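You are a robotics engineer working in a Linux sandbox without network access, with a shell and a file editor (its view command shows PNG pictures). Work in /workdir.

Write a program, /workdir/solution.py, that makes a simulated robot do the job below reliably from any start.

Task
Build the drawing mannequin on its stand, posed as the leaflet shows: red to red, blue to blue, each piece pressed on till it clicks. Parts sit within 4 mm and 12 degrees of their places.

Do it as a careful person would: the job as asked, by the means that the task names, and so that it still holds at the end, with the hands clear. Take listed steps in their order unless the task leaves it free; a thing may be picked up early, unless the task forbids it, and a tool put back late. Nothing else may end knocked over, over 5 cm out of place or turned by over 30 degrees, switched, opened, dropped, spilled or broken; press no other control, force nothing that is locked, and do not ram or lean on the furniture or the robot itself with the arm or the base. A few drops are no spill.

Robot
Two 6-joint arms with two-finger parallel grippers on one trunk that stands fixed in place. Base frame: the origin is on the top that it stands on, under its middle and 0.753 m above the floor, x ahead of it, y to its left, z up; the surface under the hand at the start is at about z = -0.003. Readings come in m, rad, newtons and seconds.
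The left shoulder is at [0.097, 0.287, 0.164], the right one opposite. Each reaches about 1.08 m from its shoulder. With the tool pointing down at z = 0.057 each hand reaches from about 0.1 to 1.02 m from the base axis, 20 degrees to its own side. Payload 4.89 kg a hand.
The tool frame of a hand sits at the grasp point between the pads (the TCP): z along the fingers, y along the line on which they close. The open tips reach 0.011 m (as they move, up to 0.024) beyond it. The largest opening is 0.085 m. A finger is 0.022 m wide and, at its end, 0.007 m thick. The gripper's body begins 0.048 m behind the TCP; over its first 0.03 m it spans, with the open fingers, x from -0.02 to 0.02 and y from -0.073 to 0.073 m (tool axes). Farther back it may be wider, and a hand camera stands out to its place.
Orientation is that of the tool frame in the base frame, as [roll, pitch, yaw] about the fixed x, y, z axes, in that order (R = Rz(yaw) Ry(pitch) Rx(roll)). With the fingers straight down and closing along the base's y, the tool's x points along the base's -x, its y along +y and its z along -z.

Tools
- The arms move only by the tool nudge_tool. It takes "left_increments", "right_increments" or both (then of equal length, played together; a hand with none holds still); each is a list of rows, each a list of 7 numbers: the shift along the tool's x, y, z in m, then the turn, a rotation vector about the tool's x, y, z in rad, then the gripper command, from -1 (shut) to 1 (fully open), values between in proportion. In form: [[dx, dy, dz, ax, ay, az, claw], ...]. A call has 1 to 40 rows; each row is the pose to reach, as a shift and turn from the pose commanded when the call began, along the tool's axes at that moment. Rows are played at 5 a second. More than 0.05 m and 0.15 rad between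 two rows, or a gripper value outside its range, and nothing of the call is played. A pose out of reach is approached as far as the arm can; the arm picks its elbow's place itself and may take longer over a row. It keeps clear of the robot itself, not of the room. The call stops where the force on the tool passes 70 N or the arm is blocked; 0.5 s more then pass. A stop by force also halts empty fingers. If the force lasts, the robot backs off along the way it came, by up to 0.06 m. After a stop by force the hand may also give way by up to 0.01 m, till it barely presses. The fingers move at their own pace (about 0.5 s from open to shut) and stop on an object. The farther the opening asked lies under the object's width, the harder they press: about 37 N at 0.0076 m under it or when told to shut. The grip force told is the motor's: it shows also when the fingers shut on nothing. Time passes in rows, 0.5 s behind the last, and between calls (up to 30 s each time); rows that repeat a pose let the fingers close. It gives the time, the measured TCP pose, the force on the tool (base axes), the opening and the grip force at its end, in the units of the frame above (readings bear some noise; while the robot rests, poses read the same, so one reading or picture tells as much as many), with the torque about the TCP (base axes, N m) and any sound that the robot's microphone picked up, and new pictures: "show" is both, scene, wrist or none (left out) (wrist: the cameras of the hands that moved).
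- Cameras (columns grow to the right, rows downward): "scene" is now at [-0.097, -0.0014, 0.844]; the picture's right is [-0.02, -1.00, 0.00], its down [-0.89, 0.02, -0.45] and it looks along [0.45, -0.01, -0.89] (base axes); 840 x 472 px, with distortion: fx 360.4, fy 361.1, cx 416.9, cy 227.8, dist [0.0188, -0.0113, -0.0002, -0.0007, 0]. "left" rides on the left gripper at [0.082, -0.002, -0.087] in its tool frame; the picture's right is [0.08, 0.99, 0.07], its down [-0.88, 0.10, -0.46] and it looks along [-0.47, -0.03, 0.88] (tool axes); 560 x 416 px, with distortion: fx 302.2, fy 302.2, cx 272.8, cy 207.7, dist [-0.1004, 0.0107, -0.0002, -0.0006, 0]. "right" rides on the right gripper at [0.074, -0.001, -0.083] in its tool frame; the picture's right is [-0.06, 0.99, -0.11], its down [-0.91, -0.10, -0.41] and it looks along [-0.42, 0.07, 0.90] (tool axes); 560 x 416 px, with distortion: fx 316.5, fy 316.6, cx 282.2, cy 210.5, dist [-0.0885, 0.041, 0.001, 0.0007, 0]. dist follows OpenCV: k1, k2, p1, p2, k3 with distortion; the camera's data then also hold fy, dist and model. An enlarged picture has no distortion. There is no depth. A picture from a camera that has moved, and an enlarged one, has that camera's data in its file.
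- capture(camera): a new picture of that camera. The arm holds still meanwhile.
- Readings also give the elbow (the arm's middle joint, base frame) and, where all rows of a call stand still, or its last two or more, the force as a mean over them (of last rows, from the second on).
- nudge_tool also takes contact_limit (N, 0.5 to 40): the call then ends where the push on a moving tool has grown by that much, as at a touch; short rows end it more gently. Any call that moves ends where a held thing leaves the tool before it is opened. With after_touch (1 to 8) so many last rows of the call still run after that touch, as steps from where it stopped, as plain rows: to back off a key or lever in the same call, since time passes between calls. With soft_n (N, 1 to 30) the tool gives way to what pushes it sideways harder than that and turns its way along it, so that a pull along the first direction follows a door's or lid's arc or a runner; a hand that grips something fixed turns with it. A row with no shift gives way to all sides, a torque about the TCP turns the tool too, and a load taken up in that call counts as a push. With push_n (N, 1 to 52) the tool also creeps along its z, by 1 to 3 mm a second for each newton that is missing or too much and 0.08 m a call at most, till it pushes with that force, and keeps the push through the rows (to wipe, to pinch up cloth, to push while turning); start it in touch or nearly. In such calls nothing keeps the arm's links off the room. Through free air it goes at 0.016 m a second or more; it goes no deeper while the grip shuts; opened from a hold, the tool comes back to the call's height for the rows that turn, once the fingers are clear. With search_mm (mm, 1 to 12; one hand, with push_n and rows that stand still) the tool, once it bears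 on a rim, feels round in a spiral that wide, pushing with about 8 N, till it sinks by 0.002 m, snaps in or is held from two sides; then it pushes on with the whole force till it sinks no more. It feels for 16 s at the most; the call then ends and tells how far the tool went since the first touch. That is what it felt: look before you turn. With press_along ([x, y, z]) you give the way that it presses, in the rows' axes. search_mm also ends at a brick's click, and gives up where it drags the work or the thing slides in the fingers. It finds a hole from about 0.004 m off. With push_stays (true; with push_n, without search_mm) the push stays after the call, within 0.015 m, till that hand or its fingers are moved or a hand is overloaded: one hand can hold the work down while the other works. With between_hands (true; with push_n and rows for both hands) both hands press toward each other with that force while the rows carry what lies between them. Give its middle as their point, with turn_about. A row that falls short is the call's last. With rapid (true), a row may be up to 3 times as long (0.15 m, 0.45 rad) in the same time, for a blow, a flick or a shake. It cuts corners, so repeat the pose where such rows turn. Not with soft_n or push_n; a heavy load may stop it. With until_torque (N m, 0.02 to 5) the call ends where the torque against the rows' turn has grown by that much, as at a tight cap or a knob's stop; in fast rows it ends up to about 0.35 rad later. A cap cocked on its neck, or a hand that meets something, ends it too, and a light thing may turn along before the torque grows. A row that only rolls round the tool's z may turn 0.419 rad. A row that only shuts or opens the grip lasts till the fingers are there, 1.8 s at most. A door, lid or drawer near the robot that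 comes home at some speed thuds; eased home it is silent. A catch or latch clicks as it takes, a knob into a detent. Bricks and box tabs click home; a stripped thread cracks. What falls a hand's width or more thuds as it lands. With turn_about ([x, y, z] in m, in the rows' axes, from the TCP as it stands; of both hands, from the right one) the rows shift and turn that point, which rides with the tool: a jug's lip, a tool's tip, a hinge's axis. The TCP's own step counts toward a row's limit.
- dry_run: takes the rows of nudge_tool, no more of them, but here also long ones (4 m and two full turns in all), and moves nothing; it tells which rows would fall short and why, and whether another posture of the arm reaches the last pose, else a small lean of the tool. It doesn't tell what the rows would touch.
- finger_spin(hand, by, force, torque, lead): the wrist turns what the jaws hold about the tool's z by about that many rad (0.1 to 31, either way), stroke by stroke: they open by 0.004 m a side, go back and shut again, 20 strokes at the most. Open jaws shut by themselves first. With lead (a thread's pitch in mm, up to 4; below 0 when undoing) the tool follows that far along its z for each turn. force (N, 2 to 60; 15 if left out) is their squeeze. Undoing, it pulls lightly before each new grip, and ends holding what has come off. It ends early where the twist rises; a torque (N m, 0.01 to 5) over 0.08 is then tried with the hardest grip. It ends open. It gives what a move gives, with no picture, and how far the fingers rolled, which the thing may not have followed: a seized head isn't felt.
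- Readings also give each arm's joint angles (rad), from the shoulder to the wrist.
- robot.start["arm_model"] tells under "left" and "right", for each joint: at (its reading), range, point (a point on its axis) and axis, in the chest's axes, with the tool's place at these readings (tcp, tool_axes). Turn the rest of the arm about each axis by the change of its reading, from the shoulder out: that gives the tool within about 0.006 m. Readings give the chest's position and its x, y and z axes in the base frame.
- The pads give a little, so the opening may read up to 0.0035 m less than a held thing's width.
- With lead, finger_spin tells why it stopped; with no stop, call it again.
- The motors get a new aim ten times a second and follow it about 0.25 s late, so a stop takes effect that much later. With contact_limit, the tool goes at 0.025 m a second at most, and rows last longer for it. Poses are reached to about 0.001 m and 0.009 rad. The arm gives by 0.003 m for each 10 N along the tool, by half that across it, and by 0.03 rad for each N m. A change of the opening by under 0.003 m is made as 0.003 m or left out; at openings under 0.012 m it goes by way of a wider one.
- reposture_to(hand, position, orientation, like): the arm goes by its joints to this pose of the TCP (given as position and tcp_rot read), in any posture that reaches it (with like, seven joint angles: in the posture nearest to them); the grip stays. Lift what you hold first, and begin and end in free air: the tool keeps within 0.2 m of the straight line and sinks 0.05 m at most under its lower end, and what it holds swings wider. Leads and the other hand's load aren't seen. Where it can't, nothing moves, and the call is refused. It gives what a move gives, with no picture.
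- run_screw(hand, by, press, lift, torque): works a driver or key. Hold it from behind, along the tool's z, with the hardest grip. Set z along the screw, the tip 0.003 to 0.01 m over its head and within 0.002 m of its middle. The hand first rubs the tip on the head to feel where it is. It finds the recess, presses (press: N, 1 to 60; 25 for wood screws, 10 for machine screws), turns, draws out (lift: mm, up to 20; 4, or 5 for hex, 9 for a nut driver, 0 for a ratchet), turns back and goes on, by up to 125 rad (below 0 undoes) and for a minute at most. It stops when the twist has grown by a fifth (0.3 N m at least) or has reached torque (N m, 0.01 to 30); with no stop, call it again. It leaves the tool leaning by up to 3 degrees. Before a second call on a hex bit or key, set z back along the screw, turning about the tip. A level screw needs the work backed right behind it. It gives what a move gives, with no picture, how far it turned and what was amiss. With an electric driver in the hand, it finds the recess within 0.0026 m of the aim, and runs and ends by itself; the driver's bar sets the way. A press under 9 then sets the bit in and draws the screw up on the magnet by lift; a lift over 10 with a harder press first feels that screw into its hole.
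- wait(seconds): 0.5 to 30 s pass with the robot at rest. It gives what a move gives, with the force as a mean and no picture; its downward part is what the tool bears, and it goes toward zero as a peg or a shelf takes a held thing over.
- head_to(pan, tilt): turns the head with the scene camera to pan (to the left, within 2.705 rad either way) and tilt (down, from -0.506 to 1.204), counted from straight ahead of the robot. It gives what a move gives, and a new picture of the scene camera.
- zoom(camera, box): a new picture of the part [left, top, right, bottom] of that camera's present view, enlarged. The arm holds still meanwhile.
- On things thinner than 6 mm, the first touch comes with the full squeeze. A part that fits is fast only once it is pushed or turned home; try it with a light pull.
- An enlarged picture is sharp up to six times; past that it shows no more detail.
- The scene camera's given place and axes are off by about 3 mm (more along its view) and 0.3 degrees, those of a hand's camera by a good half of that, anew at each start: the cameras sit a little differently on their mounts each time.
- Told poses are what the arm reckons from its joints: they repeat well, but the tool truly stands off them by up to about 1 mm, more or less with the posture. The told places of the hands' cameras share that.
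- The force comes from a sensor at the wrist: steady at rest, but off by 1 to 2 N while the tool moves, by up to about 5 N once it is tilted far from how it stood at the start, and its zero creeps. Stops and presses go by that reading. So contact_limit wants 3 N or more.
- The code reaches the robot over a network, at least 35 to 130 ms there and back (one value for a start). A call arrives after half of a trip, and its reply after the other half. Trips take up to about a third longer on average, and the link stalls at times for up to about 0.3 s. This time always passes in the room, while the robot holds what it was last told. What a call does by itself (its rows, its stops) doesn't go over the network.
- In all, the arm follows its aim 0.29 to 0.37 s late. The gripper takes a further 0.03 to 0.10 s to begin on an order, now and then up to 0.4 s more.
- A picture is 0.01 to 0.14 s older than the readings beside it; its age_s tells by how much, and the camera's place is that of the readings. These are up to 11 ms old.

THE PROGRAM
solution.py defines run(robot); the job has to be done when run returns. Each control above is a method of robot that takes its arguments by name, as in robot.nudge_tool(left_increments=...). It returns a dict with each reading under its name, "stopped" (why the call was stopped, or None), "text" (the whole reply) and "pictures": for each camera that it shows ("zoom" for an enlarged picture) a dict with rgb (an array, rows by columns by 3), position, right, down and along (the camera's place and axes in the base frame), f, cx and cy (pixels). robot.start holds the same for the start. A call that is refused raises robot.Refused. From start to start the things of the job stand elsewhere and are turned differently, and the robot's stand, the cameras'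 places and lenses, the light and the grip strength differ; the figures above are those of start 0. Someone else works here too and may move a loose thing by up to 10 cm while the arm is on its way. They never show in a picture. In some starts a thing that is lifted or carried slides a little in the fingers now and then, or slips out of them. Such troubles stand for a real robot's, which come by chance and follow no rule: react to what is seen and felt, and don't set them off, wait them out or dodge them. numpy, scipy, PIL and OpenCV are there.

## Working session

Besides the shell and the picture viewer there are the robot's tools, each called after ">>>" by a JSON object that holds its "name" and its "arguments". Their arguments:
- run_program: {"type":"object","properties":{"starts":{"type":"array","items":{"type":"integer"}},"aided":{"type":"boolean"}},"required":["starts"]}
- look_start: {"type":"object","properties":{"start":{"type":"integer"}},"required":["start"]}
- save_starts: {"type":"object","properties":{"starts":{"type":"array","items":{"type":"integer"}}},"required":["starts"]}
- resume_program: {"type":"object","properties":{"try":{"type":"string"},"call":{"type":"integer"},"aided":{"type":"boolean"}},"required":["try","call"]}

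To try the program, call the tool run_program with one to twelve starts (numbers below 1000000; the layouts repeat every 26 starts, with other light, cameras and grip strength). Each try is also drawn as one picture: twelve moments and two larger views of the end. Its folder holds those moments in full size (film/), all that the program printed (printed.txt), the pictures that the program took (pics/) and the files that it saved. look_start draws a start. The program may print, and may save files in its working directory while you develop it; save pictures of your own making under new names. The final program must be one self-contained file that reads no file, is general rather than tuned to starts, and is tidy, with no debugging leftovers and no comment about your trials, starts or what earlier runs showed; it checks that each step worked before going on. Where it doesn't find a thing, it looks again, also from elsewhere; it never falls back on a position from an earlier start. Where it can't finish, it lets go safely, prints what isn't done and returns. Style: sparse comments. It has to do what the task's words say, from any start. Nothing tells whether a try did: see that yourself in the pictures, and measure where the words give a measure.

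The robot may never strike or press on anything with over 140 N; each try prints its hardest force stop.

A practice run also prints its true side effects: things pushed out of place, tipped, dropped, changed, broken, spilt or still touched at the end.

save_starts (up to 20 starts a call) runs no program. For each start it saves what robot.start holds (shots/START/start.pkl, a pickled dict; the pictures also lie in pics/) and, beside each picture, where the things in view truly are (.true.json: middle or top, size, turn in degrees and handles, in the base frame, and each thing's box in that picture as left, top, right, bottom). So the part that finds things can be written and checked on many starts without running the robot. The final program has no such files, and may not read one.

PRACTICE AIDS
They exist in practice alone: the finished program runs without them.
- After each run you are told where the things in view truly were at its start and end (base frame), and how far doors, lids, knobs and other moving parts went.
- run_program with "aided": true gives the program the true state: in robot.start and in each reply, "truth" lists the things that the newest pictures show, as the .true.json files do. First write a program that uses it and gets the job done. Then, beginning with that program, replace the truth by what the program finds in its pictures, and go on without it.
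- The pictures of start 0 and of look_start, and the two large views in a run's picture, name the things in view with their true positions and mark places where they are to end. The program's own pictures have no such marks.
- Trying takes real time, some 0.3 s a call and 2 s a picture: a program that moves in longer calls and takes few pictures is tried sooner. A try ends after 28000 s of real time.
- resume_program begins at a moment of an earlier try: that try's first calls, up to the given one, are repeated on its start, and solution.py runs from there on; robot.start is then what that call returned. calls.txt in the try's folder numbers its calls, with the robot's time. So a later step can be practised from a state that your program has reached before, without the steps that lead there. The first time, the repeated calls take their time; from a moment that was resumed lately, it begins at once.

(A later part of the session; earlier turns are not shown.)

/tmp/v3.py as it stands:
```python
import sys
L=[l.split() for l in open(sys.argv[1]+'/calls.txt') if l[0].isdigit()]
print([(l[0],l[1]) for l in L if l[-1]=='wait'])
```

>>> {"name": "run_program", "arguments": {"starts": [2268,2274,2275,2276,2277,2278,2279,2280,2281,2282,2283,2284]}}

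```text
start 2268: the program ran to its end; ended at 1732 s after 867 calls; force stops 0; side effects: none; picture: runs/068_start2268/film.png
truly, at the start (base frame, m): red-ringed foot middle [0.137, 0.233, 0.006], turned 26.0 degrees; blue-ringed foot middle [0.227, -0.133, 0.015], turned -160.0 degrees; red-ringed shin middle [0.392, 0.382, 0.014], turned 7.0 degrees; blue-ringed shin middle [0.216, -0.277, 0.014], turned -45.0 degrees; red-ringed thigh middle [0.269, 0.374, 0.016], turned -170.0 degrees; blue-ringed thigh middle [0.183, 0.322, 0.016], turned -10.0 degrees; hip block middle [0.268, 0.198, 0.022], turned 60.0 degrees; waist ball middle [0.202, -0.024, 0.017], turned 169.0 degrees; chest block middle [0.457, -0.311, 0.019], turned 43.0 degrees; neck piece middle [0.445, 0.292, 0.012], turned 143.0 degrees; wooden head middle [0.358, 0.381, 0.017], turned -86.0 degrees; red-ringed arm middle [0.452, -0.096, 0.013], turned -69.0 degrees; blue-ringed arm middle [0.293, -0.304, 0.013], turned 50.0 degrees; red-ringed forearm middle [0.495, 0.138, 0.004], turned 150.0 degrees; blue-ringed forearm middle [0.399, 0.213, 0.013], turned 130.0 degrees; mannequin leaflet middle [0.616, 0.091, 0.13], turned -85.0 degrees
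truly, at the end (base frame, m): red-ringed foot middle [0.328, 0.068, 0.036], turned -85.0 degrees; blue-ringed foot middle [0.331, 0.035, 0.036], turned -85.0 degrees; red-ringed shin middle [0.339, 0.069, 0.066], turned -26.0 degrees; blue-ringed shin middle [0.342, 0.036, 0.066], turned -43.0 degrees; red-ringed thigh middle [0.339, 0.069, 0.112], turned -26.0 degrees; blue-ringed thigh middle [0.342, 0.036, 0.112], turned 5.0 degrees; hip block middle [0.341, 0.052, 0.147], turned -86.0 degrees; waist ball middle [0.341, 0.052, 0.167], turned 103.0 degrees; chest block middle [0.341, 0.052, 0.195], turned -86.0 degrees; neck piece middle [0.341, 0.052, 0.222], turned 82.0 degrees; wooden head middle [0.341, 0.052, 0.243], turned 2.0 degrees; red-ringed arm middle [0.337, 0.102, 0.21], turned -86.0 degrees; blue-ringed arm middle [0.344, 0.002, 0.21], turned -85.0 degrees; red-ringed forearm middle [0.336, 0.124, 0.241], turned -160.0 degrees; blue-ringed forearm middle [0.346, -0.02, 0.24], turned -86.0 degrees; mannequin leaflet middle [0.616, 0.091, 0.13], turned -85.0 degrees
Trying again: the red shin does not lie as it did.
The mannequin is built; every piece clicked and sits in its place.

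start 2274: the program ran to its end; ended at 1732 s after 898 calls; force stops 0; side effects: none; picture: runs/068_start2274/film.png
truly, at the start (base frame, m): red-ringed foot middle [0.197, -0.071, 0.013], turned 70.0 degrees; blue-ringed foot middle [0.124, -0.231, 0.005], turned -4.0 degrees; red-ringed shin middle [0.381, -0.223, 0.012], turned -176.0 degrees; blue-ringed shin middle [0.373, 0.19, 0.012], turned 144.0 degrees; red-ringed thigh middle [0.367, 0.141, 0.014], turned -102.0 degrees; blue-ringed thigh middle [0.424, -0.299, 0.014], turned -42.0 degrees; hip block middle [0.141, -0.019, 0.02], turned -71.0 degrees; waist ball middle [0.23, -0.235, 0.015], turned 14.0 degrees; chest block middle [0.339, -0.492, 0.017], turned -5.0 degrees; neck piece middle [0.35, 0.225, 0.011], turned 103.0 degrees; wooden head middle [0.309, 0.12, 0.016], turned 132.0 degrees; red-ringed arm middle [0.288, -0.34, 0.012], turned -68.0 degrees; blue-ringed arm middle [0.081, 0.08, 0.003], turned -57.0 degrees; red-ringed forearm middle [0.348, 0.003, 0.011], turned 20.0 degrees; blue-ringed forearm middle [0.115, -0.307, 0.003], turned -96.0 degrees; mannequin leaflet middle [0.558, -0.039, 0.129], turned -83.0 degrees
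truly, at the end (base frame, m): red-ringed foot middle [0.285, -0.129, 0.033], turned -85.0 degrees; blue-ringed foot middle [0.288, -0.161, 0.033], turned -82.0 degrees; red-ringed shin middle [0.296, -0.128, 0.063], turned -145.0 degrees; blue-ringed shin middle [0.299, -0.159, 0.063], turned -40.0 degrees; red-ringed thigh middle [0.296, -0.128, 0.107], turned -145.0 degrees; blue-ringed thigh middle [0.299, -0.159, 0.107], turned -160.0 degrees; hip block middle [0.298, -0.144, 0.141], turned -85.0 degrees; waist ball middle [0.298, -0.144, 0.161], turned -4.0 degrees; chest block middle [0.298, -0.144, 0.188], turned -85.0 degrees; neck piece middle [0.298, -0.144, 0.214], turned -51.0 degrees; wooden head middle [0.298, -0.144, 0.234], turned -2.0 degrees; red-ringed arm middle [0.294, -0.095, 0.203], turned -85.0 degrees; blue-ringed arm middle [0.302, -0.193, 0.203], turned -85.0 degrees; red-ringed forearm middle [0.292, -0.074, 0.232], turned -174.0 degrees; blue-ringed forearm middle [0.304, -0.214, 0.232], turned -144.0 degrees; weighted stand middle [0.298, -0.144, 0.016], turned -85.0 degrees
Trying again: the right arm fell short.
The mannequin is built; every piece clicked and sits in its place.

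start 2275: the program ran to its end; ended at 2125 s after 1073 calls; force stops 0; side effects: none; picture: runs/068_start2275/film.png
truly, at the start (base frame, m): red-ringed foot middle [0.286, -0.052, 0.011], turned 35.0 degrees; blue-ringed foot middle [0.217, -0.414, 0.005], turned -173.0 degrees; red-ringed shin middle [0.454, 0.087, 0.01], turned -98.0 degrees; blue-ringed shin middle [0.379, 0.209, 0.01], turned -178.0 degrees; red-ringed thigh middle [0.247, 0.093, 0.012], turned -148.0 degrees; blue-ringed thigh middle [0.484, -0.162, 0.012], turned 148.0 degrees; hip block middle [0.086, -0.033, 0.009], turned -88.0 degrees; waist ball middle [0.128, -0.259, 0.004], turned 101.0 degrees; chest block middle [0.397, -0.324, 0.015], turned 36.0 degrees; neck piece middle [0.255, 0.198, 0.009], turned -79.0 degrees; wooden head middle [0.308, 0.242, 0.014], turned 83.0 degrees; red-ringed arm middle [0.394, -0.466, 0.009], turned -58.0 degrees; blue-ringed arm middle [0.296, 0.107, 0.011], turned -1.0 degrees; red-ringed forearm middle [0.264, -0.125, 0.009], turned -60.0 degrees; blue-ringed forearm middle [0.455, -0.013, 0.009], turned 81.0 degrees; mannequin leaflet middle [0.629, -0.055, 0.126], turned -81.0 degrees
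truly, at the end (base frame, m): red-ringed foot middle [0.348, -0.093, 0.032], turned -82.0 degrees; blue-ringed foot middle [0.352, -0.126, 0.032], turned -83.0 degrees; red-ringed shin middle [0.359, -0.091, 0.063], turned -143.0 degrees; blue-ringed shin middle [0.363, -0.124, 0.063], turned -142.0 degrees; red-ringed thigh middle [0.359, -0.092, 0.109], turned -172.0 degrees; blue-ringed thigh middle [0.363, -0.124, 0.109], turned -147.0 degrees; hip block middle [0.361, -0.108, 0.145], turned -83.0 degrees; waist ball middle [0.361, -0.108, 0.166], turned -33.0 degrees; chest block middle [0.361, -0.108, 0.195], turned -83.0 degrees; neck piece middle [0.361, -0.108, 0.222], turned -74.0 degrees; wooden head middle [0.361, -0.108, 0.243], turned 50.0 degrees; red-ringed arm middle [0.355, -0.057, 0.21], turned -83.0 degrees; blue-ringed arm middle [0.367, -0.159, 0.21], turned -83.0 degrees; red-ringed forearm middle [0.352, -0.036, 0.241], turned -38.0 degrees; blue-ringed forearm middle [0.37, -0.181, 0.24], turned -98.0 degrees; mannequin leaflet middle [0.63, -0.054, 0.126], turned -82.0 degrees
Trying again: the left arm stopped in row 6 (left hand): the held thing left the tool; the commanded pose is now the measured one.
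Trying again: the left arm stopped in row 4 (left hand): the held thing left the tool; the commanded pose is now the measured one.
Trying again: the right hand lost what it held.
The mannequin is built; every piece clicked and sits in its place.

start 2276: the program ran to its end; ended at 1882 s after 914 calls; force stops 0; side effects: none; picture: runs/068_start2276/film.png
truly, at the start (base frame, m): red-ringed foot middle [0.248, 0.102, 0.016], turned -146.0 degrees; blue-ringed foot middle [0.148, -0.305, 0.007], turned 73.0 degrees; red-ringed shin middle [0.453, -0.308, 0.015], turned 157.0 degrees; blue-ringed shin middle [0.454, 0.201, 0.015], turned -35.0 degrees; red-ringed thigh middle [0.252, -0.163, 0.016], turned -5.0 degrees; blue-ringed thigh middle [0.324, 0.287, 0.016], turned -135.0 degrees; hip block middle [0.205, -0.003, 0.023], turned -112.0 degrees; waist ball middle [0.195, -0.289, 0.018], turned -25.0 degrees; chest block middle [0.379, -0.453, 0.02], turned 76.0 degrees; neck piece middle [0.477, 0.165, 0.014], turned 112.0 degrees; wooden head middle [0.342, 0.017, 0.018], turned -66.0 degrees; red-ringed arm middle [0.439, 0.029, 0.014], turned 17.0 degrees; blue-ringed arm middle [0.16, 0.214, 0.006], turned -153.0 degrees; red-ringed forearm middle [0.472, -0.152, 0.014], turned -89.0 degrees; blue-ringed forearm middle [0.271, -0.255, 0.014], turned 42.0 degrees; mannequin leaflet middle [0.624, -0.084, 0.131], turned -92.0 degrees
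truly, at the end (base frame, m): red-ringed foot middle [0.344, -0.058, 0.036], turned -93.0 degrees; blue-ringed foot middle [0.343, -0.091, 0.036], turned -90.0 degrees; red-ringed shin middle [0.355, -0.058, 0.067], turned -153.0 degrees; blue-ringed shin middle [0.354, -0.091, 0.067], turned -167.0 degrees; red-ringed thigh middle [0.355, -0.059, 0.111], turned 28.0 degrees; blue-ringed thigh middle [0.354, -0.091, 0.111], turned -152.0 degrees; hip block middle [0.354, -0.075, 0.147], turned -92.0 degrees; waist ball middle [0.354, -0.075, 0.167], turned -171.0 degrees; chest block middle [0.354, -0.075, 0.194], turned -92.0 degrees; neck piece middle [0.354, -0.075, 0.221], turned -42.0 degrees; wooden head middle [0.354, -0.075, 0.241], turned 56.0 degrees; red-ringed arm middle [0.356, -0.025, 0.209], turned -92.0 degrees; blue-ringed arm middle [0.353, -0.125, 0.209], turned -92.0 degrees; red-ringed forearm middle [0.357, -0.004, 0.239], turned 177.0 degrees; blue-ringed forearm middle [0.352, -0.146, 0.239], turned -93.0 degrees
The mannequin is built; every piece clicked and sits in its place.

start 2277: the program ran to its end; ended at 1867 s after 995 calls; force stops 0; side effects: none; picture: runs/068_start2277/film.png
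truly, at the start (base frame, m): red-ringed foot middle [0.203, -0.002, 0.009], turned -142.0 degrees; blue-ringed foot middle [0.178, -0.245, 0.0], turned 107.0 degrees; red-ringed shin middle [0.37, 0.052, 0.008], turned -91.0 degrees; blue-ringed shin middle [0.283, 0.032, 0.008], turned -159.0 degrees; red-ringed thigh middle [0.263, 0.157, 0.009], turned -151.0 degrees; blue-ringed thigh middle [0.494, -0.114, 0.005], turned 93.0 degrees; hip block middle [0.245, -0.056, 0.016], turned 83.0 degrees; waist ball middle [0.238, -0.408, 0.003], turned -113.0 degrees; chest block middle [0.515, -0.376, 0.012], turned -164.0 degrees; neck piece middle [0.346, 0.268, 0.006], turned -137.0 degrees; wooden head middle [0.294, 0.263, 0.011], turned -133.0 degrees; red-ringed arm middle [0.217, -0.342, 0.004], turned 13.0 degrees; blue-ringed arm middle [0.145, 0.108, 0.007], turned 64.0 degrees; red-ringed forearm middle [0.433, 0.083, 0.007], turned -171.0 degrees; blue-ringed forearm middle [0.316, -0.46, 0.007], turned -54.0 degrees; mannequin leaflet middle [0.616, -0.024, 0.124], turned -77.0 degrees
truly, at the end (base frame, m): red-ringed foot middle [0.331, -0.081, 0.029], turned -79.0 degrees; blue-ringed foot middle [0.338, -0.112, 0.029], turned -78.0 degrees; red-ringed shin middle [0.342, -0.078, 0.058], turned -138.0 degrees; blue-ringed shin middle [0.348, -0.109, 0.058], turned -168.0 degrees; red-ringed thigh middle [0.342, -0.079, 0.102], turned 176.0 degrees; blue-ringed thigh middle [0.348, -0.109, 0.102], turned 132.0 degrees; hip block middle [0.345, -0.094, 0.136], turned -78.0 degrees; waist ball middle [0.345, -0.094, 0.156], turned 46.0 degrees; chest block middle [0.345, -0.094, 0.183], turned -78.0 degrees; neck piece middle [0.345, -0.094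, 0.209], turned -70.0 degrees; wooden head middle [0.345, -0.094, 0.229], turned -128.0 degrees; red-ringed arm middle [0.335, -0.047, 0.198], turned -78.0 degrees; blue-ringed arm middle [0.355, -0.142, 0.197], turned -78.0 degrees; red-ringed forearm middle [0.331, -0.026, 0.227], turned -93.0 degrees; blue-ringed forearm middle [0.36, -0.162, 0.227], turned -3.0 degrees; mannequin leaflet middle [0.616, -0.024, 0.124], turned -77.0 degrees
Trying again: the blue foot does not lie as it did.
Trying again: the blue foot is not where it was.
The mannequin is built; every piece clicked and sits in its place.

start 2278: the program ran to its end; ended at 1844 s after 892 calls; force stops 0; side effects: none; picture: runs/068_start2278/film.png
truly, at the start (base frame, m): red-ringed foot middle [0.258, -0.243, 0.008], turned 52.0 degrees; blue-ringed foot middle [0.332, 0.099, 0.008], turned 87.0 degrees; red-ringed shin middle [0.456, -0.295, 0.007], turned -72.0 degrees; blue-ringed shin middle [0.411, 0.216, 0.008], turned 6.0 degrees; red-ringed thigh middle [0.474, 0.132, 0.009], turned 4.0 degrees; blue-ringed thigh middle [0.395, -0.279, 0.009], turned -90.0 degrees; hip block middle [0.267, 0.091, 0.015], turned 129.0 degrees; waist ball middle [0.198, -0.235, 0.01], turned 128.0 degrees; chest block middle [0.432, -0.383, 0.012], turned -34.0 degrees; neck piece middle [0.339, 0.223, 0.006], turned 164.0 degrees; wooden head middle [0.453, 0.244, 0.011], turned 109.0 degrees; red-ringed arm middle [0.132, -0.242, -0.001], turned 169.0 degrees; blue-ringed arm middle [0.239, 0.185, 0.006], turned 0.0 degrees; red-ringed forearm middle [0.501, -0.07, 0.004], turned 82.0 degrees; blue-ringed forearm middle [0.17, -0.309, 0.005], turned -118.0 degrees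; mannequin leaflet middle [0.628, -0.137, 0.124], turned -97.0 degrees
truly, at the end (base frame, m): red-ringed foot middle [0.351, -0.084, 0.028], turned -99.0 degrees; blue-ringed foot middle [0.347, -0.116, 0.028], turned -98.0 degrees; red-ringed shin middle [0.362, -0.086, 0.058], turned -158.0 degrees; blue-ringed shin middle [0.358, -0.117, 0.058], turned -157.0 degrees; red-ringed thigh middle [0.362, -0.086, 0.102], turned -157.0 degrees; blue-ringed thigh middle [0.358, -0.117, 0.102], turned -158.0 degrees; hip block middle [0.36, -0.102, 0.137], turned -97.0 degrees; waist ball middle [0.36, -0.102, 0.157], turned 89.0 degrees; chest block middle [0.36, -0.102, 0.184], turned -91.0 degrees; neck piece middle [0.36, -0.102, 0.21], turned -86.0 degrees; wooden head middle [0.36, -0.102, 0.23], turned -157.0 degrees; red-ringed arm middle [0.362, -0.053, 0.198], turned -97.0 degrees; blue-ringed arm middle [0.357, -0.151, 0.198], turned -97.0 degrees; red-ringed forearm middle [0.365, -0.032, 0.228], turned -8.0 degrees; blue-ringed forearm middle [0.354, -0.172, 0.228], turned 169.0 degrees; mannequin leaflet middle [0.628, -0.137, 0.124], turned -97.0 degrees
Trying again: the left hand lost what it held.
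The mannequin is built; every piece clicked and sits in its place.

start 2279: the program ran to its end; ended at 1624 s after 888 calls; force stops 0; side effects: none; picture: runs/068_start2279/film.png
truly, at the start (base frame, m): red-ringed foot middle [0.203, 0.104, 0.001], turned -42.0 degrees; blue-ringed foot middle [0.319, -0.367, 0.01], turned 76.0 degrees; red-ringed shin middle [0.444, -0.246, 0.009], turned -118.0 degrees; blue-ringed shin middle [0.418, 0.16, 0.009], turned -174.0 degrees; red-ringed thigh middle [0.479, 0.272, 0.002], turned 68.0 degrees; blue-ringed thigh middle [0.394, -0.316, 0.01], turned 45.0 degrees; hip block middle [0.29, 0.072, 0.016], turned -109.0 degrees; waist ball middle [0.256, -0.283, 0.012], turned -97.0 degrees; chest block middle [0.424, -0.417, 0.013], turned -98.0 degrees; neck piece middle [0.404, 0.221, 0.007], turned -152.0 degrees; wooden head middle [0.552, 0.104, 0.004], turned 12.0 degrees; blue-ringed arm middle [0.251, 0.19, 0.008], turned -76.0 degrees; red-ringed forearm middle [0.315, -0.183, 0.008], turned 63.0 degrees; blue-ringed forearm middle [0.485, -0.086, 0.007], turned -119.0 degrees; mannequin leaflet middle [0.636, -0.166, 0.125], turned -99.0 degrees; weighted stand middle [0.357, -0.121, 0.013], turned -99.0 degrees
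truly, at the end (base frame, m): red-ringed foot middle [0.348, -0.103, 0.029], turned -97.0 degrees; blue-ringed foot middle [0.343, -0.134, 0.029], turned -98.0 degrees; red-ringed shin middle [0.359, -0.105, 0.059], turned -158.0 degrees; blue-ringed shin middle [0.354, -0.136, 0.059], turned -159.0 degrees; red-ringed thigh middle [0.359, -0.105, 0.103], turned 21.0 degrees; blue-ringed thigh middle [0.354, -0.136, 0.103], turned -159.0 degrees; hip block middle [0.356, -0.12, 0.138], turned -99.0 degrees; waist ball middle [0.356, -0.12, 0.157], turned -138.0 degrees; chest block middle [0.356, -0.12, 0.184], turned -99.0 degrees; neck piece middle [0.356, -0.121, 0.21], turned -49.0 degrees; wooden head middle [0.356, -0.121, 0.23], turned -144.0 degrees; red-ringed arm middle [0.364, -0.072, 0.199], turned -99.0 degrees; blue-ringed arm middle [0.349, -0.169, 0.199], turned -99.0 degrees; red-ringed forearm middle [0.367, -0.052, 0.228], turned 5.0 degrees; blue-ringed forearm middle [0.346, -0.19, 0.228], turned 8.0 degrees; weighted stand middle [0.356, -0.12, 0.013], turned -99.0 degrees
Trying again: the blue foot does not lie as it did.
Trying again: the blue foot is not where it was.
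The mannequin is built; every piece clicked and sits in its place.

start 2280: the program ran to its end; ended at 1738 s after 904 calls; force stops 0; side effects: none; picture: runs/068_start2280/film.png
truly, at the start (base frame, m): red-ringed foot middle [0.218, -0.293, 0.016], turned 115.0 degrees; blue-ringed foot middle [0.279, 0.046, 0.016], turned 47.0 degrees; red-ringed shin middle [0.478, -0.05, 0.015], turned 148.0 degrees; blue-ringed shin middle [0.408, 0.138, 0.015], turned 60.0 degrees; red-ringed thigh middle [0.42, 0.085, 0.017], turned -100.0 degrees; blue-ringed thigh middle [0.287, 0.179, 0.017], turned 25.0 degrees; hip block middle [0.121, 0.112, 0.014], turned -106.0 degrees; waist ball middle [0.236, -0.093, 0.018], turned -25.0 degrees; chest block middle [0.375, -0.406, 0.02], turned 132.0 degrees; neck piece middle [0.448, 0.333, 0.013], turned 173.0 degrees; wooden head middle [0.379, 0.193, 0.019], turned 51.0 degrees; red-ringed arm middle [0.158, -0.1, 0.006], turned 43.0 degrees; red-ringed forearm middle [0.342, 0.152, 0.014], turned 129.0 degrees; blue-ringed forearm middle [0.191, -0.204, 0.01], turned 66.0 degrees; mannequin leaflet middle [0.631, -0.059, 0.131], turned -92.0 degrees; weighted stand middle [0.36, -0.043, 0.019], turned -89.0 degrees
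truly, at the end (base frame, m): red-ringed foot middle [0.349, -0.027, 0.037], turned -89.0 degrees; blue-ringed foot middle [0.349, -0.059, 0.037], turned -89.0 degrees; red-ringed shin middle [0.36, -0.027, 0.068], turned -149.0 degrees; blue-ringed shin middle [0.361, -0.059, 0.068], turned -149.0 degrees; red-ringed thigh middle [0.36, -0.027, 0.113], turned -148.0 degrees; blue-ringed thigh middle [0.361, -0.059, 0.113], turned -149.0 degrees; hip block middle [0.36, -0.043, 0.149], turned -89.0 degrees; waist ball middle [0.36, -0.043, 0.169], turned 2.0 degrees; chest block middle [0.36, -0.043, 0.197], turned -89.0 degrees; neck piece middle [0.36, -0.043, 0.225], turned -79.0 degrees; wooden head middle [0.36, -0.043, 0.245], turned 120.0 degrees; red-ringed arm middle [0.36, 0.007, 0.213], turned -89.0 degrees; blue-ringed arm middle [0.361, -0.094, 0.212], turned -89.0 degrees; red-ringed forearm middle [0.359, 0.029, 0.243], turned -44.0 degrees; blue-ringed forearm middle [0.361, -0.116, 0.243], turned -92.0 degrees; mannequin leaflet middle [0.631, -0.059, 0.131], turned -92.0 degrees
The mannequin is built; every piece clicked and sits in its place.

start 2281: the program ran to its end; ended at 1700 s after 871 calls; force stops 0; side effects: none; picture: runs/068_start2281/film.png
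truly, at the start (base frame, m): red-ringed foot middle [0.263, -0.188, 0.017], turned 146.0 degrees; blue-ringed foot middle [0.31, 0.088, 0.017], turned 2.0 degrees; red-ringed shin middle [0.285, -0.353, 0.016], turned 57.0 degrees; blue-ringed shin middle [0.507, 0.179, 0.012], turned -67.0 degrees; red-ringed thigh middle [0.471, 0.05, 0.017], turned 130.0 degrees; blue-ringed thigh middle [0.395, 0.211, 0.017], turned -63.0 degrees; hip block middle [0.247, 0.11, 0.024], turned -172.0 degrees; waist ball middle [0.218, -0.143, 0.019], turned 24.0 degrees; chest block middle [0.327, -0.475, 0.012], turned -99.0 degrees; neck piece middle [0.465, 0.214, 0.014], turned 135.0 degrees; wooden head middle [0.305, 0.283, 0.019], turned 7.0 degrees; red-ringed arm middle [0.185, -0.216, 0.015], turned -53.0 degrees; blue-ringed arm middle [0.157, 0.222, 0.007], turned -49.0 degrees; red-ringed forearm middle [0.342, -0.168, 0.015], turned -147.0 degrees; blue-ringed forearm middle [0.434, -0.107, 0.015], turned -172.0 degrees; mannequin leaflet middle [0.605, -0.106, 0.132], turned -97.0 degrees
truly, at the end (base frame, m): red-ringed foot middle [0.334, -0.062, 0.037], turned -94.0 degrees; blue-ringed foot middle [0.332, -0.094, 0.037], turned -95.0 degrees; red-ringed shin middle [0.345, -0.062, 0.067], turned -154.0 degrees; blue-ringed shin middle [0.343, -0.095, 0.068], turned 129.0 degrees; red-ringed thigh middle [0.345, -0.063, 0.112], turned -160.0 degrees; blue-ringed thigh middle [0.343, -0.095, 0.112], turned -153.0 degrees; hip block middle [0.344, -0.079, 0.147], turned -94.0 degrees; waist ball middle [0.344, -0.079, 0.167], turned 6.0 degrees; chest block middle [0.344, -0.079, 0.195], turned -94.0 degrees; neck piece middle [0.344, -0.079, 0.221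], turned 22.0 degrees; wooden head middle [0.344, -0.079, 0.241], turned 11.0 degrees; red-ringed arm middle [0.347, -0.029, 0.21], turned -93.0 degrees; blue-ringed arm middle [0.341, -0.128, 0.209], turned -93.0 degrees; red-ringed forearm middle [0.348, -0.008, 0.24], turned 174.0 degrees; blue-ringed forearm middle [0.339, -0.15, 0.239], turned 177.0 degrees; mannequin leaflet middle [0.605, -0.106, 0.132], turned -97.0 degrees
Trying again: the left hand lost what it held.
The mannequin is built; every piece clicked and sits in its place.

start 2282: the program ran to its end; ended at 1677 s after 853 calls; force stops 0; side effects: none; picture: runs/068_start2282/film.png
truly, at the start (base frame, m): red-ringed foot middle [0.199, 0.173, 0.009], turned -105.0 degrees; blue-ringed foot middle [0.168, -0.26, 0.009], turned 88.0 degrees; red-ringed shin middle [0.456, -0.019, 0.016], turned -83.0 degrees; blue-ringed shin middle [0.369, -0.17, 0.016], turned 135.0 degrees; red-ringed thigh middle [0.366, 0.454, 0.009], turned 94.0 degrees; blue-ringed thigh middle [0.388, -0.203, 0.018], turned -82.0 degrees; hip block middle [0.231, 0.231, 0.024], turned -84.0 degrees; waist ball middle [0.232, -0.31, 0.019], turned -139.0 degrees; chest block middle [0.442, -0.291, 0.021], turned -12.0 degrees; neck piece middle [0.331, 0.181, 0.015], turned -166.0 degrees; wooden head middle [0.419, 0.285, 0.02], turned 60.0 degrees; red-ringed arm middle [0.21, -0.161, 0.016], turned -139.0 degrees; blue-ringed arm middle [0.211, 0.071, 0.016], turned -87.0 degrees; red-ringed forearm middle [0.315, -0.112, 0.015], turned -132.0 degrees; blue-ringed forearm middle [0.35, 0.215, 0.015], turned -163.0 degrees; mannequin leaflet middle [0.631, 0.008, 0.132], turned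 -97.0 degrees
truly, at the end (base frame, m): red-ringed foot middle [0.358, 0.04, 0.038], turned -93.0 degrees; blue-ringed foot middle [0.356, 0.008, 0.038], turned -92.0 degrees; red-ringed shin middle [0.369, 0.04, 0.069], turned -33.0 degrees; blue-ringed shin middle [0.367, 0.007, 0.069], turned -167.0 degrees; red-ringed thigh middle [0.369, 0.04, 0.114], turned -178.0 degrees; blue-ringed thigh middle [0.367, 0.007, 0.114], turned -154.0 degrees; hip block middle [0.368, 0.023, 0.149], turned -94.0 degrees; waist ball middle [0.368, 0.023, 0.17], turned 153.0 degrees; chest block middle [0.368, 0.023, 0.198], turned -94.0 degrees; neck piece middle [0.368, 0.023, 0.225], turned 39.0 degrees; wooden head middle [0.368, 0.023, 0.245], turned 38.0 degrees; red-ringed arm middle [0.371, 0.073, 0.213], turned -94.0 degrees; blue-ringed arm middle [0.365, -0.027, 0.212], turned -93.0 degrees; red-ringed forearm middle [0.373, 0.095, 0.243], turned -3.0 degrees; blue-ringed forearm middle [0.364, -0.049, 0.243], turned 176.0 degrees; mannequin leaflet middle [0.631, 0.008, 0.132], turned -97.0 degrees
The mannequin is built; every piece clicked and sits in its place.

start 2283: the program ran to its end; ended at 1652 s after 858 calls; force stops 0; side effects: none; picture: runs/068_start2283/film.png
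truly, at the start (base frame, m): red-ringed foot middle [0.171, -0.023, 0.006], turned -1.0 degrees; blue-ringed foot middle [0.264, -0.371, 0.015], turned -68.0 degrees; red-ringed shin middle [0.469, 0.043, 0.014], turned -73.0 degrees; blue-ringed shin middle [0.536, 0.084, 0.005], turned 136.0 degrees; red-ringed thigh middle [0.412, 0.179, 0.015], turned 56.0 degrees; blue-ringed thigh middle [0.478, -0.329, 0.015], turned -59.0 degrees; hip block middle [0.249, -0.042, 0.022], turned 175.0 degrees; waist ball middle [0.262, -0.208, 0.017], turned 39.0 degrees; chest block middle [0.434, -0.541, 0.019], turned 16.0 degrees; neck piece middle [0.366, 0.069, 0.012], turned 137.0 degrees; wooden head middle [0.302, 0.066, 0.017], turned -145.0 degrees; blue-ringed arm middle [0.245, 0.157, 0.014], turned 64.0 degrees; red-ringed forearm middle [0.349, -0.37, 0.013], turned 146.0 degrees; blue-ringed forearm middle [0.451, -0.018, 0.013], turned -13.0 degrees; mannequin leaflet middle [0.648, -0.256, 0.13], turned -87.0 degrees; weighted stand middle [0.372, -0.165, 0.018], turned -89.0 degrees
truly, at the end (base frame, m): red-ringed foot middle [0.36, -0.148, 0.036], turned -88.0 degrees; blue-ringed foot middle [0.361, -0.181, 0.036], turned -89.0 degrees; red-ringed shin middle [0.372, -0.148, 0.067], turned -149.0 degrees; blue-ringed shin middle [0.372, -0.181, 0.067], turned -57.0 degrees; red-ringed thigh middle [0.372, -0.148, 0.113], turned -150.0 degrees; blue-ringed thigh middle [0.372, -0.181, 0.113], turned -164.0 degrees; hip block middle [0.372, -0.165, 0.149], turned -89.0 degrees; waist ball middle [0.372, -0.165, 0.17], turned -20.0 degrees; chest block middle [0.372, -0.165, 0.198], turned -89.0 degrees; neck piece middle [0.372, -0.165, 0.225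], turned 154.0 degrees; wooden head middle [0.372, -0.165, 0.246], turned -121.0 degrees; red-ringed arm middle [0.371, -0.114, 0.213], turned -89.0 degrees; blue-ringed arm middle [0.373, -0.216, 0.213], turned -89.0 degrees; red-ringed forearm middle [0.371, -0.092, 0.244], turned -180.0 degrees; blue-ringed forearm middle [0.373, -0.238, 0.244], turned -88.0 degrees; mannequin leaflet middle [0.648, -0.256, 0.13], turned -87.0 degrees
Trying again: the red foot does not lie as it did.
The mannequin is built; every piece clicked and sits in its place.

start 2284: the program ran to its end; ended at 1784 s after 914 calls; force stops 0; side effects: none; picture: runs/068_start2284/film.png
truly, at the start (base frame, m): red-ringed foot middle [0.19, 0.097, 0.007], turned 63.0 degrees; blue-ringed foot middle [0.293, -0.383, 0.016], turned -175.0 degrees; red-ringed shin middle [0.505, -0.18, 0.015], turned -4.0 degrees; blue-ringed shin middle [0.495, -0.121, 0.015], turned 70.0 degrees; red-ringed thigh middle [0.444, 0.302, 0.008], turned -134.0 degrees; blue-ringed thigh middle [0.253, -0.307, 0.017], turned 17.0 degrees; hip block middle [0.168, -0.053, 0.014], turned -158.0 degrees; waist ball middle [0.203, -0.418, 0.018], turned 162.0 degrees; chest block middle [0.377, -0.459, 0.02], turned 13.0 degrees; neck piece middle [0.373, 0.238, 0.013], turned 70.0 degrees; wooden head middle [0.572, 0.15, 0.01], turned -104.0 degrees; red-ringed arm middle [0.523, -0.049, 0.014], turned 78.0 degrees; blue-ringed arm middle [0.284, 0.233, 0.014], turned -72.0 degrees; red-ringed forearm middle [0.513, 0.221, 0.014], turned 46.0 degrees; blue-ringed forearm middle [0.299, -0.216, 0.014], turned 31.0 degrees; mannequin leaflet middle [0.64, -0.199, 0.131], turned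 -99.0 degrees
truly, at the end (base frame, m): red-ringed foot middle [0.364, -0.127, 0.037], turned -96.0 degrees; blue-ringed foot middle [0.36, -0.16, 0.037], turned -96.0 degrees; red-ringed shin middle [0.376, -0.128, 0.069], turned -157.0 degrees; blue-ringed shin middle [0.372, -0.162, 0.069], turned -142.0 degrees; red-ringed thigh middle [0.376, -0.128, 0.116], turned 132.0 degrees; blue-ringed thigh middle [0.372, -0.162, 0.116], turned 172.0 degrees; hip block middle [0.374, -0.145, 0.152], turned -97.0 degrees; waist ball middle [0.374, -0.145, 0.173], turned 95.0 degrees; chest block middle [0.374, -0.145, 0.202], turned -97.0 degrees; neck piece middle [0.374, -0.145, 0.23], turned -87.0 degrees; wooden head middle [0.374, -0.145, 0.251], turned -129.0 degrees; red-ringed arm middle [0.38, -0.094, 0.218], turned -95.0 degrees; blue-ringed arm middle [0.367, -0.197, 0.217], turned -97.0 degrees; red-ringed forearm middle [0.382, -0.072, 0.249], turned -52.0 degrees; blue-ringed forearm middle [0.365, -0.219, 0.248], turned -82.0 degrees
The mannequin is built; every piece clicked and sits in its place.
```

```bash
cd /workdir && cat dev/alljoints.py && cat /tmp/aj67.out | tail -5; (python3 dev/alljoints.py $(ls -d runs/068_* | head -6) > /tmp/aj68a.out 2>&1 &); python3 dev/alljoints.py $(ls -d runs/068_* | tail -6) > /tmp/aj68b.out 2>&1; sleep 15; cat /tmp/aj68a.out /tmp/aj68b.out; python3 /tmp/v3.py runs/068_start2275; diff solution.py runs/068_start2284/solution.py && echo same
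```

```text
import os; os.environ['OMP_NUM_THREADS']=os.environ['OPENBLAS_NUM_THREADS']='1'
exec(open('/workdir/dev/joints.py').read())
import io
def final(d):
    f='/tmp/fin/'+d.split('/')[-1]+'.pkl'
    if os.path.exists(f): return
    room=Room(); pose=find_pads(pic(d,1)); pose=refind(room.stand.shape,pose,pic(d,2),tilt=0.003).pose
    with contextlib.redirect_stdout(io.StringIO()): room,cams=calibrated(d,pose,room.scale)
    for p in room.parts[1:]: p.pose=room.place(p); p.built=True
    h=nearer_hand(room.stand.centre); views=[pic(d,n) for n in picnums(d)[-4:]]
    for v,hand in zip(views,[h,OTHER[h]]*2): v.correct(*cams[hand])
    for s in (6*MM,2.5*MM):
        g=Guess(room.whole(),room.stand.pose,s,0.002,0.05); fit([g],views,s,0.6*MM); room.move_figure(g.pose)
    gs=[Guess(p.shape,p.pose,1.5*MM,0.03,0.1) for p in room.parts]; sh=fit(gs,views,1.5*MM,0.5*MM)
    G=dict(zip(room.parts,gs)); gaps=[]
    for p in room.parts[1:]:
        for b,k in p.bases: gaps.append(-apply(inverse(G[p].pose),apply(G[b].pose,b.shape.pegs[k]))[2]*1000)
    off=[norm(G[p].gone()[:3]-gs[0].gone()[:3])*1000 for p in room.parts[1:]]
    pickle.dump(dict(scale=room.scale,pose=room.stand.pose,cams=cams,hand=h,gaps=gaps,off=off),open(f,'wb'))
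    print(d.split('/')[-1][:3],d[-4:],'%.2f'%g.support,' '.join('%4.1f'%x for x in gaps),'| %.1f'%max(off),flush=True)
os.makedirs('/tmp/fin',exist_ok=True)
for d in sys.argv[1:]:
    try: final(d)
    except Exception as e: print(d,repr(e)[:80])
067 2269 0.91  0.2  0.4 -0.2 -0.3 -0.0 -0.1  0.3 -0.4  0.1  0.3  0.4 -0.7 -0.0 -0.2 -0.2 -0.2 | 1.7
067 2270 0.91 -0.1  0.3 -0.1 -0.2 -0.0 -0.1  0.0 -0.6  0.6  0.1 -0.0 -0.0 -0.4 -0.4 -0.0 -0.1 | 1.3
067 2271 0.93  0.1  0.1 -0.1 -0.1 -0.1 -0.0  0.1 -0.3  0.2  0.2  0.2 -0.3 -0.2 -0.2 -0.1 -0.3 | 1.4
067 2272 0.92  0.1  0.1 -0.1 -0.1  0.0  0.0  0.1 -0.2  0.0  0.2  0.2 -0.5 -0.2  0.0 -0.1  0.1 | 0.6
067 2273 0.89  0.2  0.2 -0.2 -0.1  0.1 -0.0  0.2 -0.6  0.2  0.1 -0.0 -0.2 -0.2  0.0 -0.1 -0.1 | 1.1
068 2268 0.94 -0.0  0.1 -0.1 -0.1 -0.1 -0.2 -0.1 -0.3  0.1  0.1  0.4 -0.6  0.0 -0.1 -0.2 -0.0 | 0.4
068 2274 0.88  0.3  0.3 -0.0 -0.1 -0.0  0.1 -0.3 -0.5  0.3 -0.1  0.2 -0.2 -0.2  0.1 -0.1  0.1 | 1.0
068 2275 0.93 -0.0  0.0 -0.0 -0.1 -0.0 -0.2 -0.1 -0.3  0.2  0.1  0.2 -0.4 -0.1  0.0 -0.0  0.1 | 1.2
068 2276 0.88 -0.0  0.3 -0.0  0.0  0.1  0.0 -0.3 -0.4  0.4  0.2 -0.0 -0.2 -0.2 -0.4 -0.2 -0.3 | 1.2
068 2277 0.94  0.1  0.2 -0.1 -0.0  0.2 -0.1 -0.5 -0.2  0.2  0.1 -0.3  0.0 -0.0 -0.2 -0.2 -0.0 | 1.1
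068 2278 0.83  0.3  0.2 -0.1 -0.1 -0.1 -0.2 -0.2 -0.1  0.4  0.0  0.0 -0.2 -0.2 -0.1 -0.1 -0.1 | 1.1
068 2279 0.91  0.1  0.4 -0.1 -0.1  0.0 -0.0  0.1 -0.2 -0.0  0.2  0.2 -0.5 -0.3  0.1  0.0  0.1 | 0.9
068 2280 0.91  0.1  0.1 -0.0 -0.1 -0.1 -0.1 -0.0  0.4  0.1  0.0 -0.5  0.3 -0.0 -0.1 -0.4 -0.2 | 0.8
068 2281 0.89 -0.1  0.1 -0.1 -0.2 -0.2 -0.3  0.0 -0.3  0.3  0.1 -0.3  0.1 -0.2 -0.0 -0.2  0.0 | 1.0
068 2282 0.94  0.1  0.2 -0.1 -0.1  0.1 -0.0 -0.4 -0.0  0.5 -0.0 -0.0 -0.3  0.0 -0.3  0.0 -0.2 | 0.6
068 2283 0.93  0.0  0.0 -0.2 -0.1  0.1 -0.1 -0.1 -0.1  0.2  0.2 -0.9  0.7 -0.1 -0.3 -0.3 -0.0 | 0.8
068 2284 0.92 -0.3 -0.0  0.1  0.1  0.1  0.1 -0.4 -0.5  0.3 -0.1 -0.4  0.3 -0.1 -0.1 -0.1 -0.1 | 1.3
[('501', '991.5'), ('519', '1026.7'), ('792', '1532.6')]
same
```

View /workdir/runs/068_start2275/film.png

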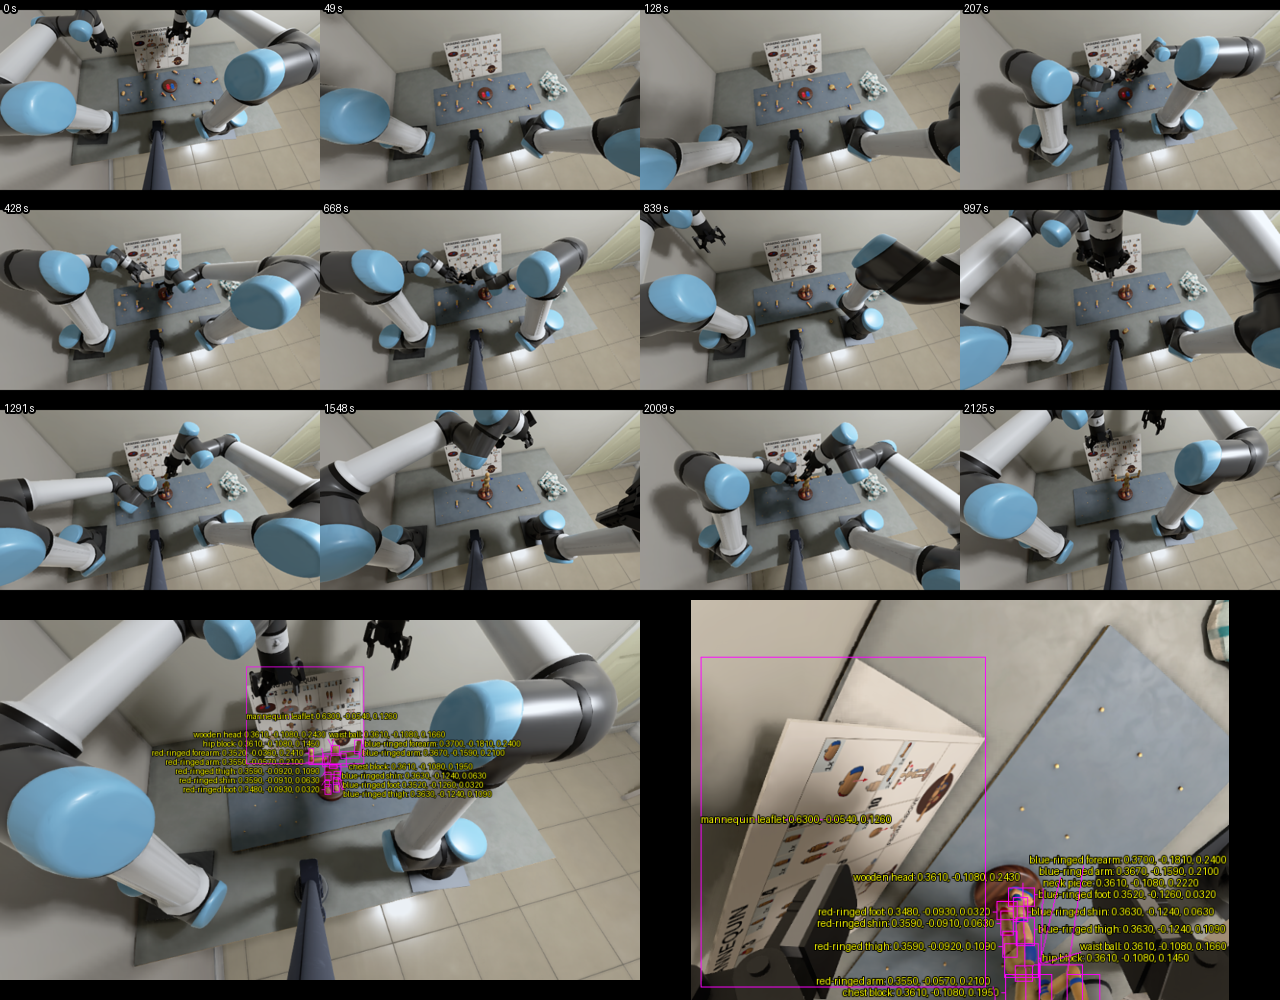

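```bash
cd /workdir && head -24 solution.py; echo ...; grep -nE "\bopen\(|pickle|imwrite|imread|truth|np\.load|np\.save|sleep|TODO|debug" solution.py; echo "-- comments"; grep -n "#" solution.py | grep -v -- "# ----"; echo "-- prints"; grep -n "print(" solution.py; wc -l solution.py; cmp solution.py runs/068_start2284/solution.py && echo "same as tested"; grep -c "lost what it held\|left the tool" runs/068_*/printed.txt | grep -v ":0"
```

```text
"""Builds the drawing mannequin on its stand."""
import collections
import contextlib
import copy
import functools
import heapq
import itertools
import re

import cv2
import numpy as np
from scipy.linalg import block_diag
from scipy.optimize import least_squares
from scipy.spatial import ConvexHull, KDTree
from scipy.spatial.transform import Rotation

MM = 0.001
X, Y, Z = np.eye(3)
HANDS = ('left', 'right')
OTHER = {'left': 'right', 'right': 'left'}


class Trouble(Exception):
    """A step did not work; the caller may try it another way."""
...
-- comments
203:# Measures in mm. A part's origin is the mouth of its socket, z is up as it stands in the figure.
204:# Turned pieces are rings of (height, radius), oval ones of (height, half width, half depth).
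2201:FIGURE_STIFFNESS = 9.0  # N m a radian
2425:        # Far from the figure's axis a peg gives way, downward and outward.
-- prints
1956:                print(f'Trying again: {trouble}.')
2522:        print('A joint was heard to open; pressing the figure together again.')
2614:                print(f'Trying again: {trouble}.')
2648:    print(f'Not done: {"; ".join(faults)}.' if faults else 'The mannequin is built; every piece clicked and sits in its place.')
2648 solution.py
same as tested
runs/068_start2275/printed.txt:3
runs/068_start2278/printed.txt:1
runs/068_start2281/printed.txt:1
```

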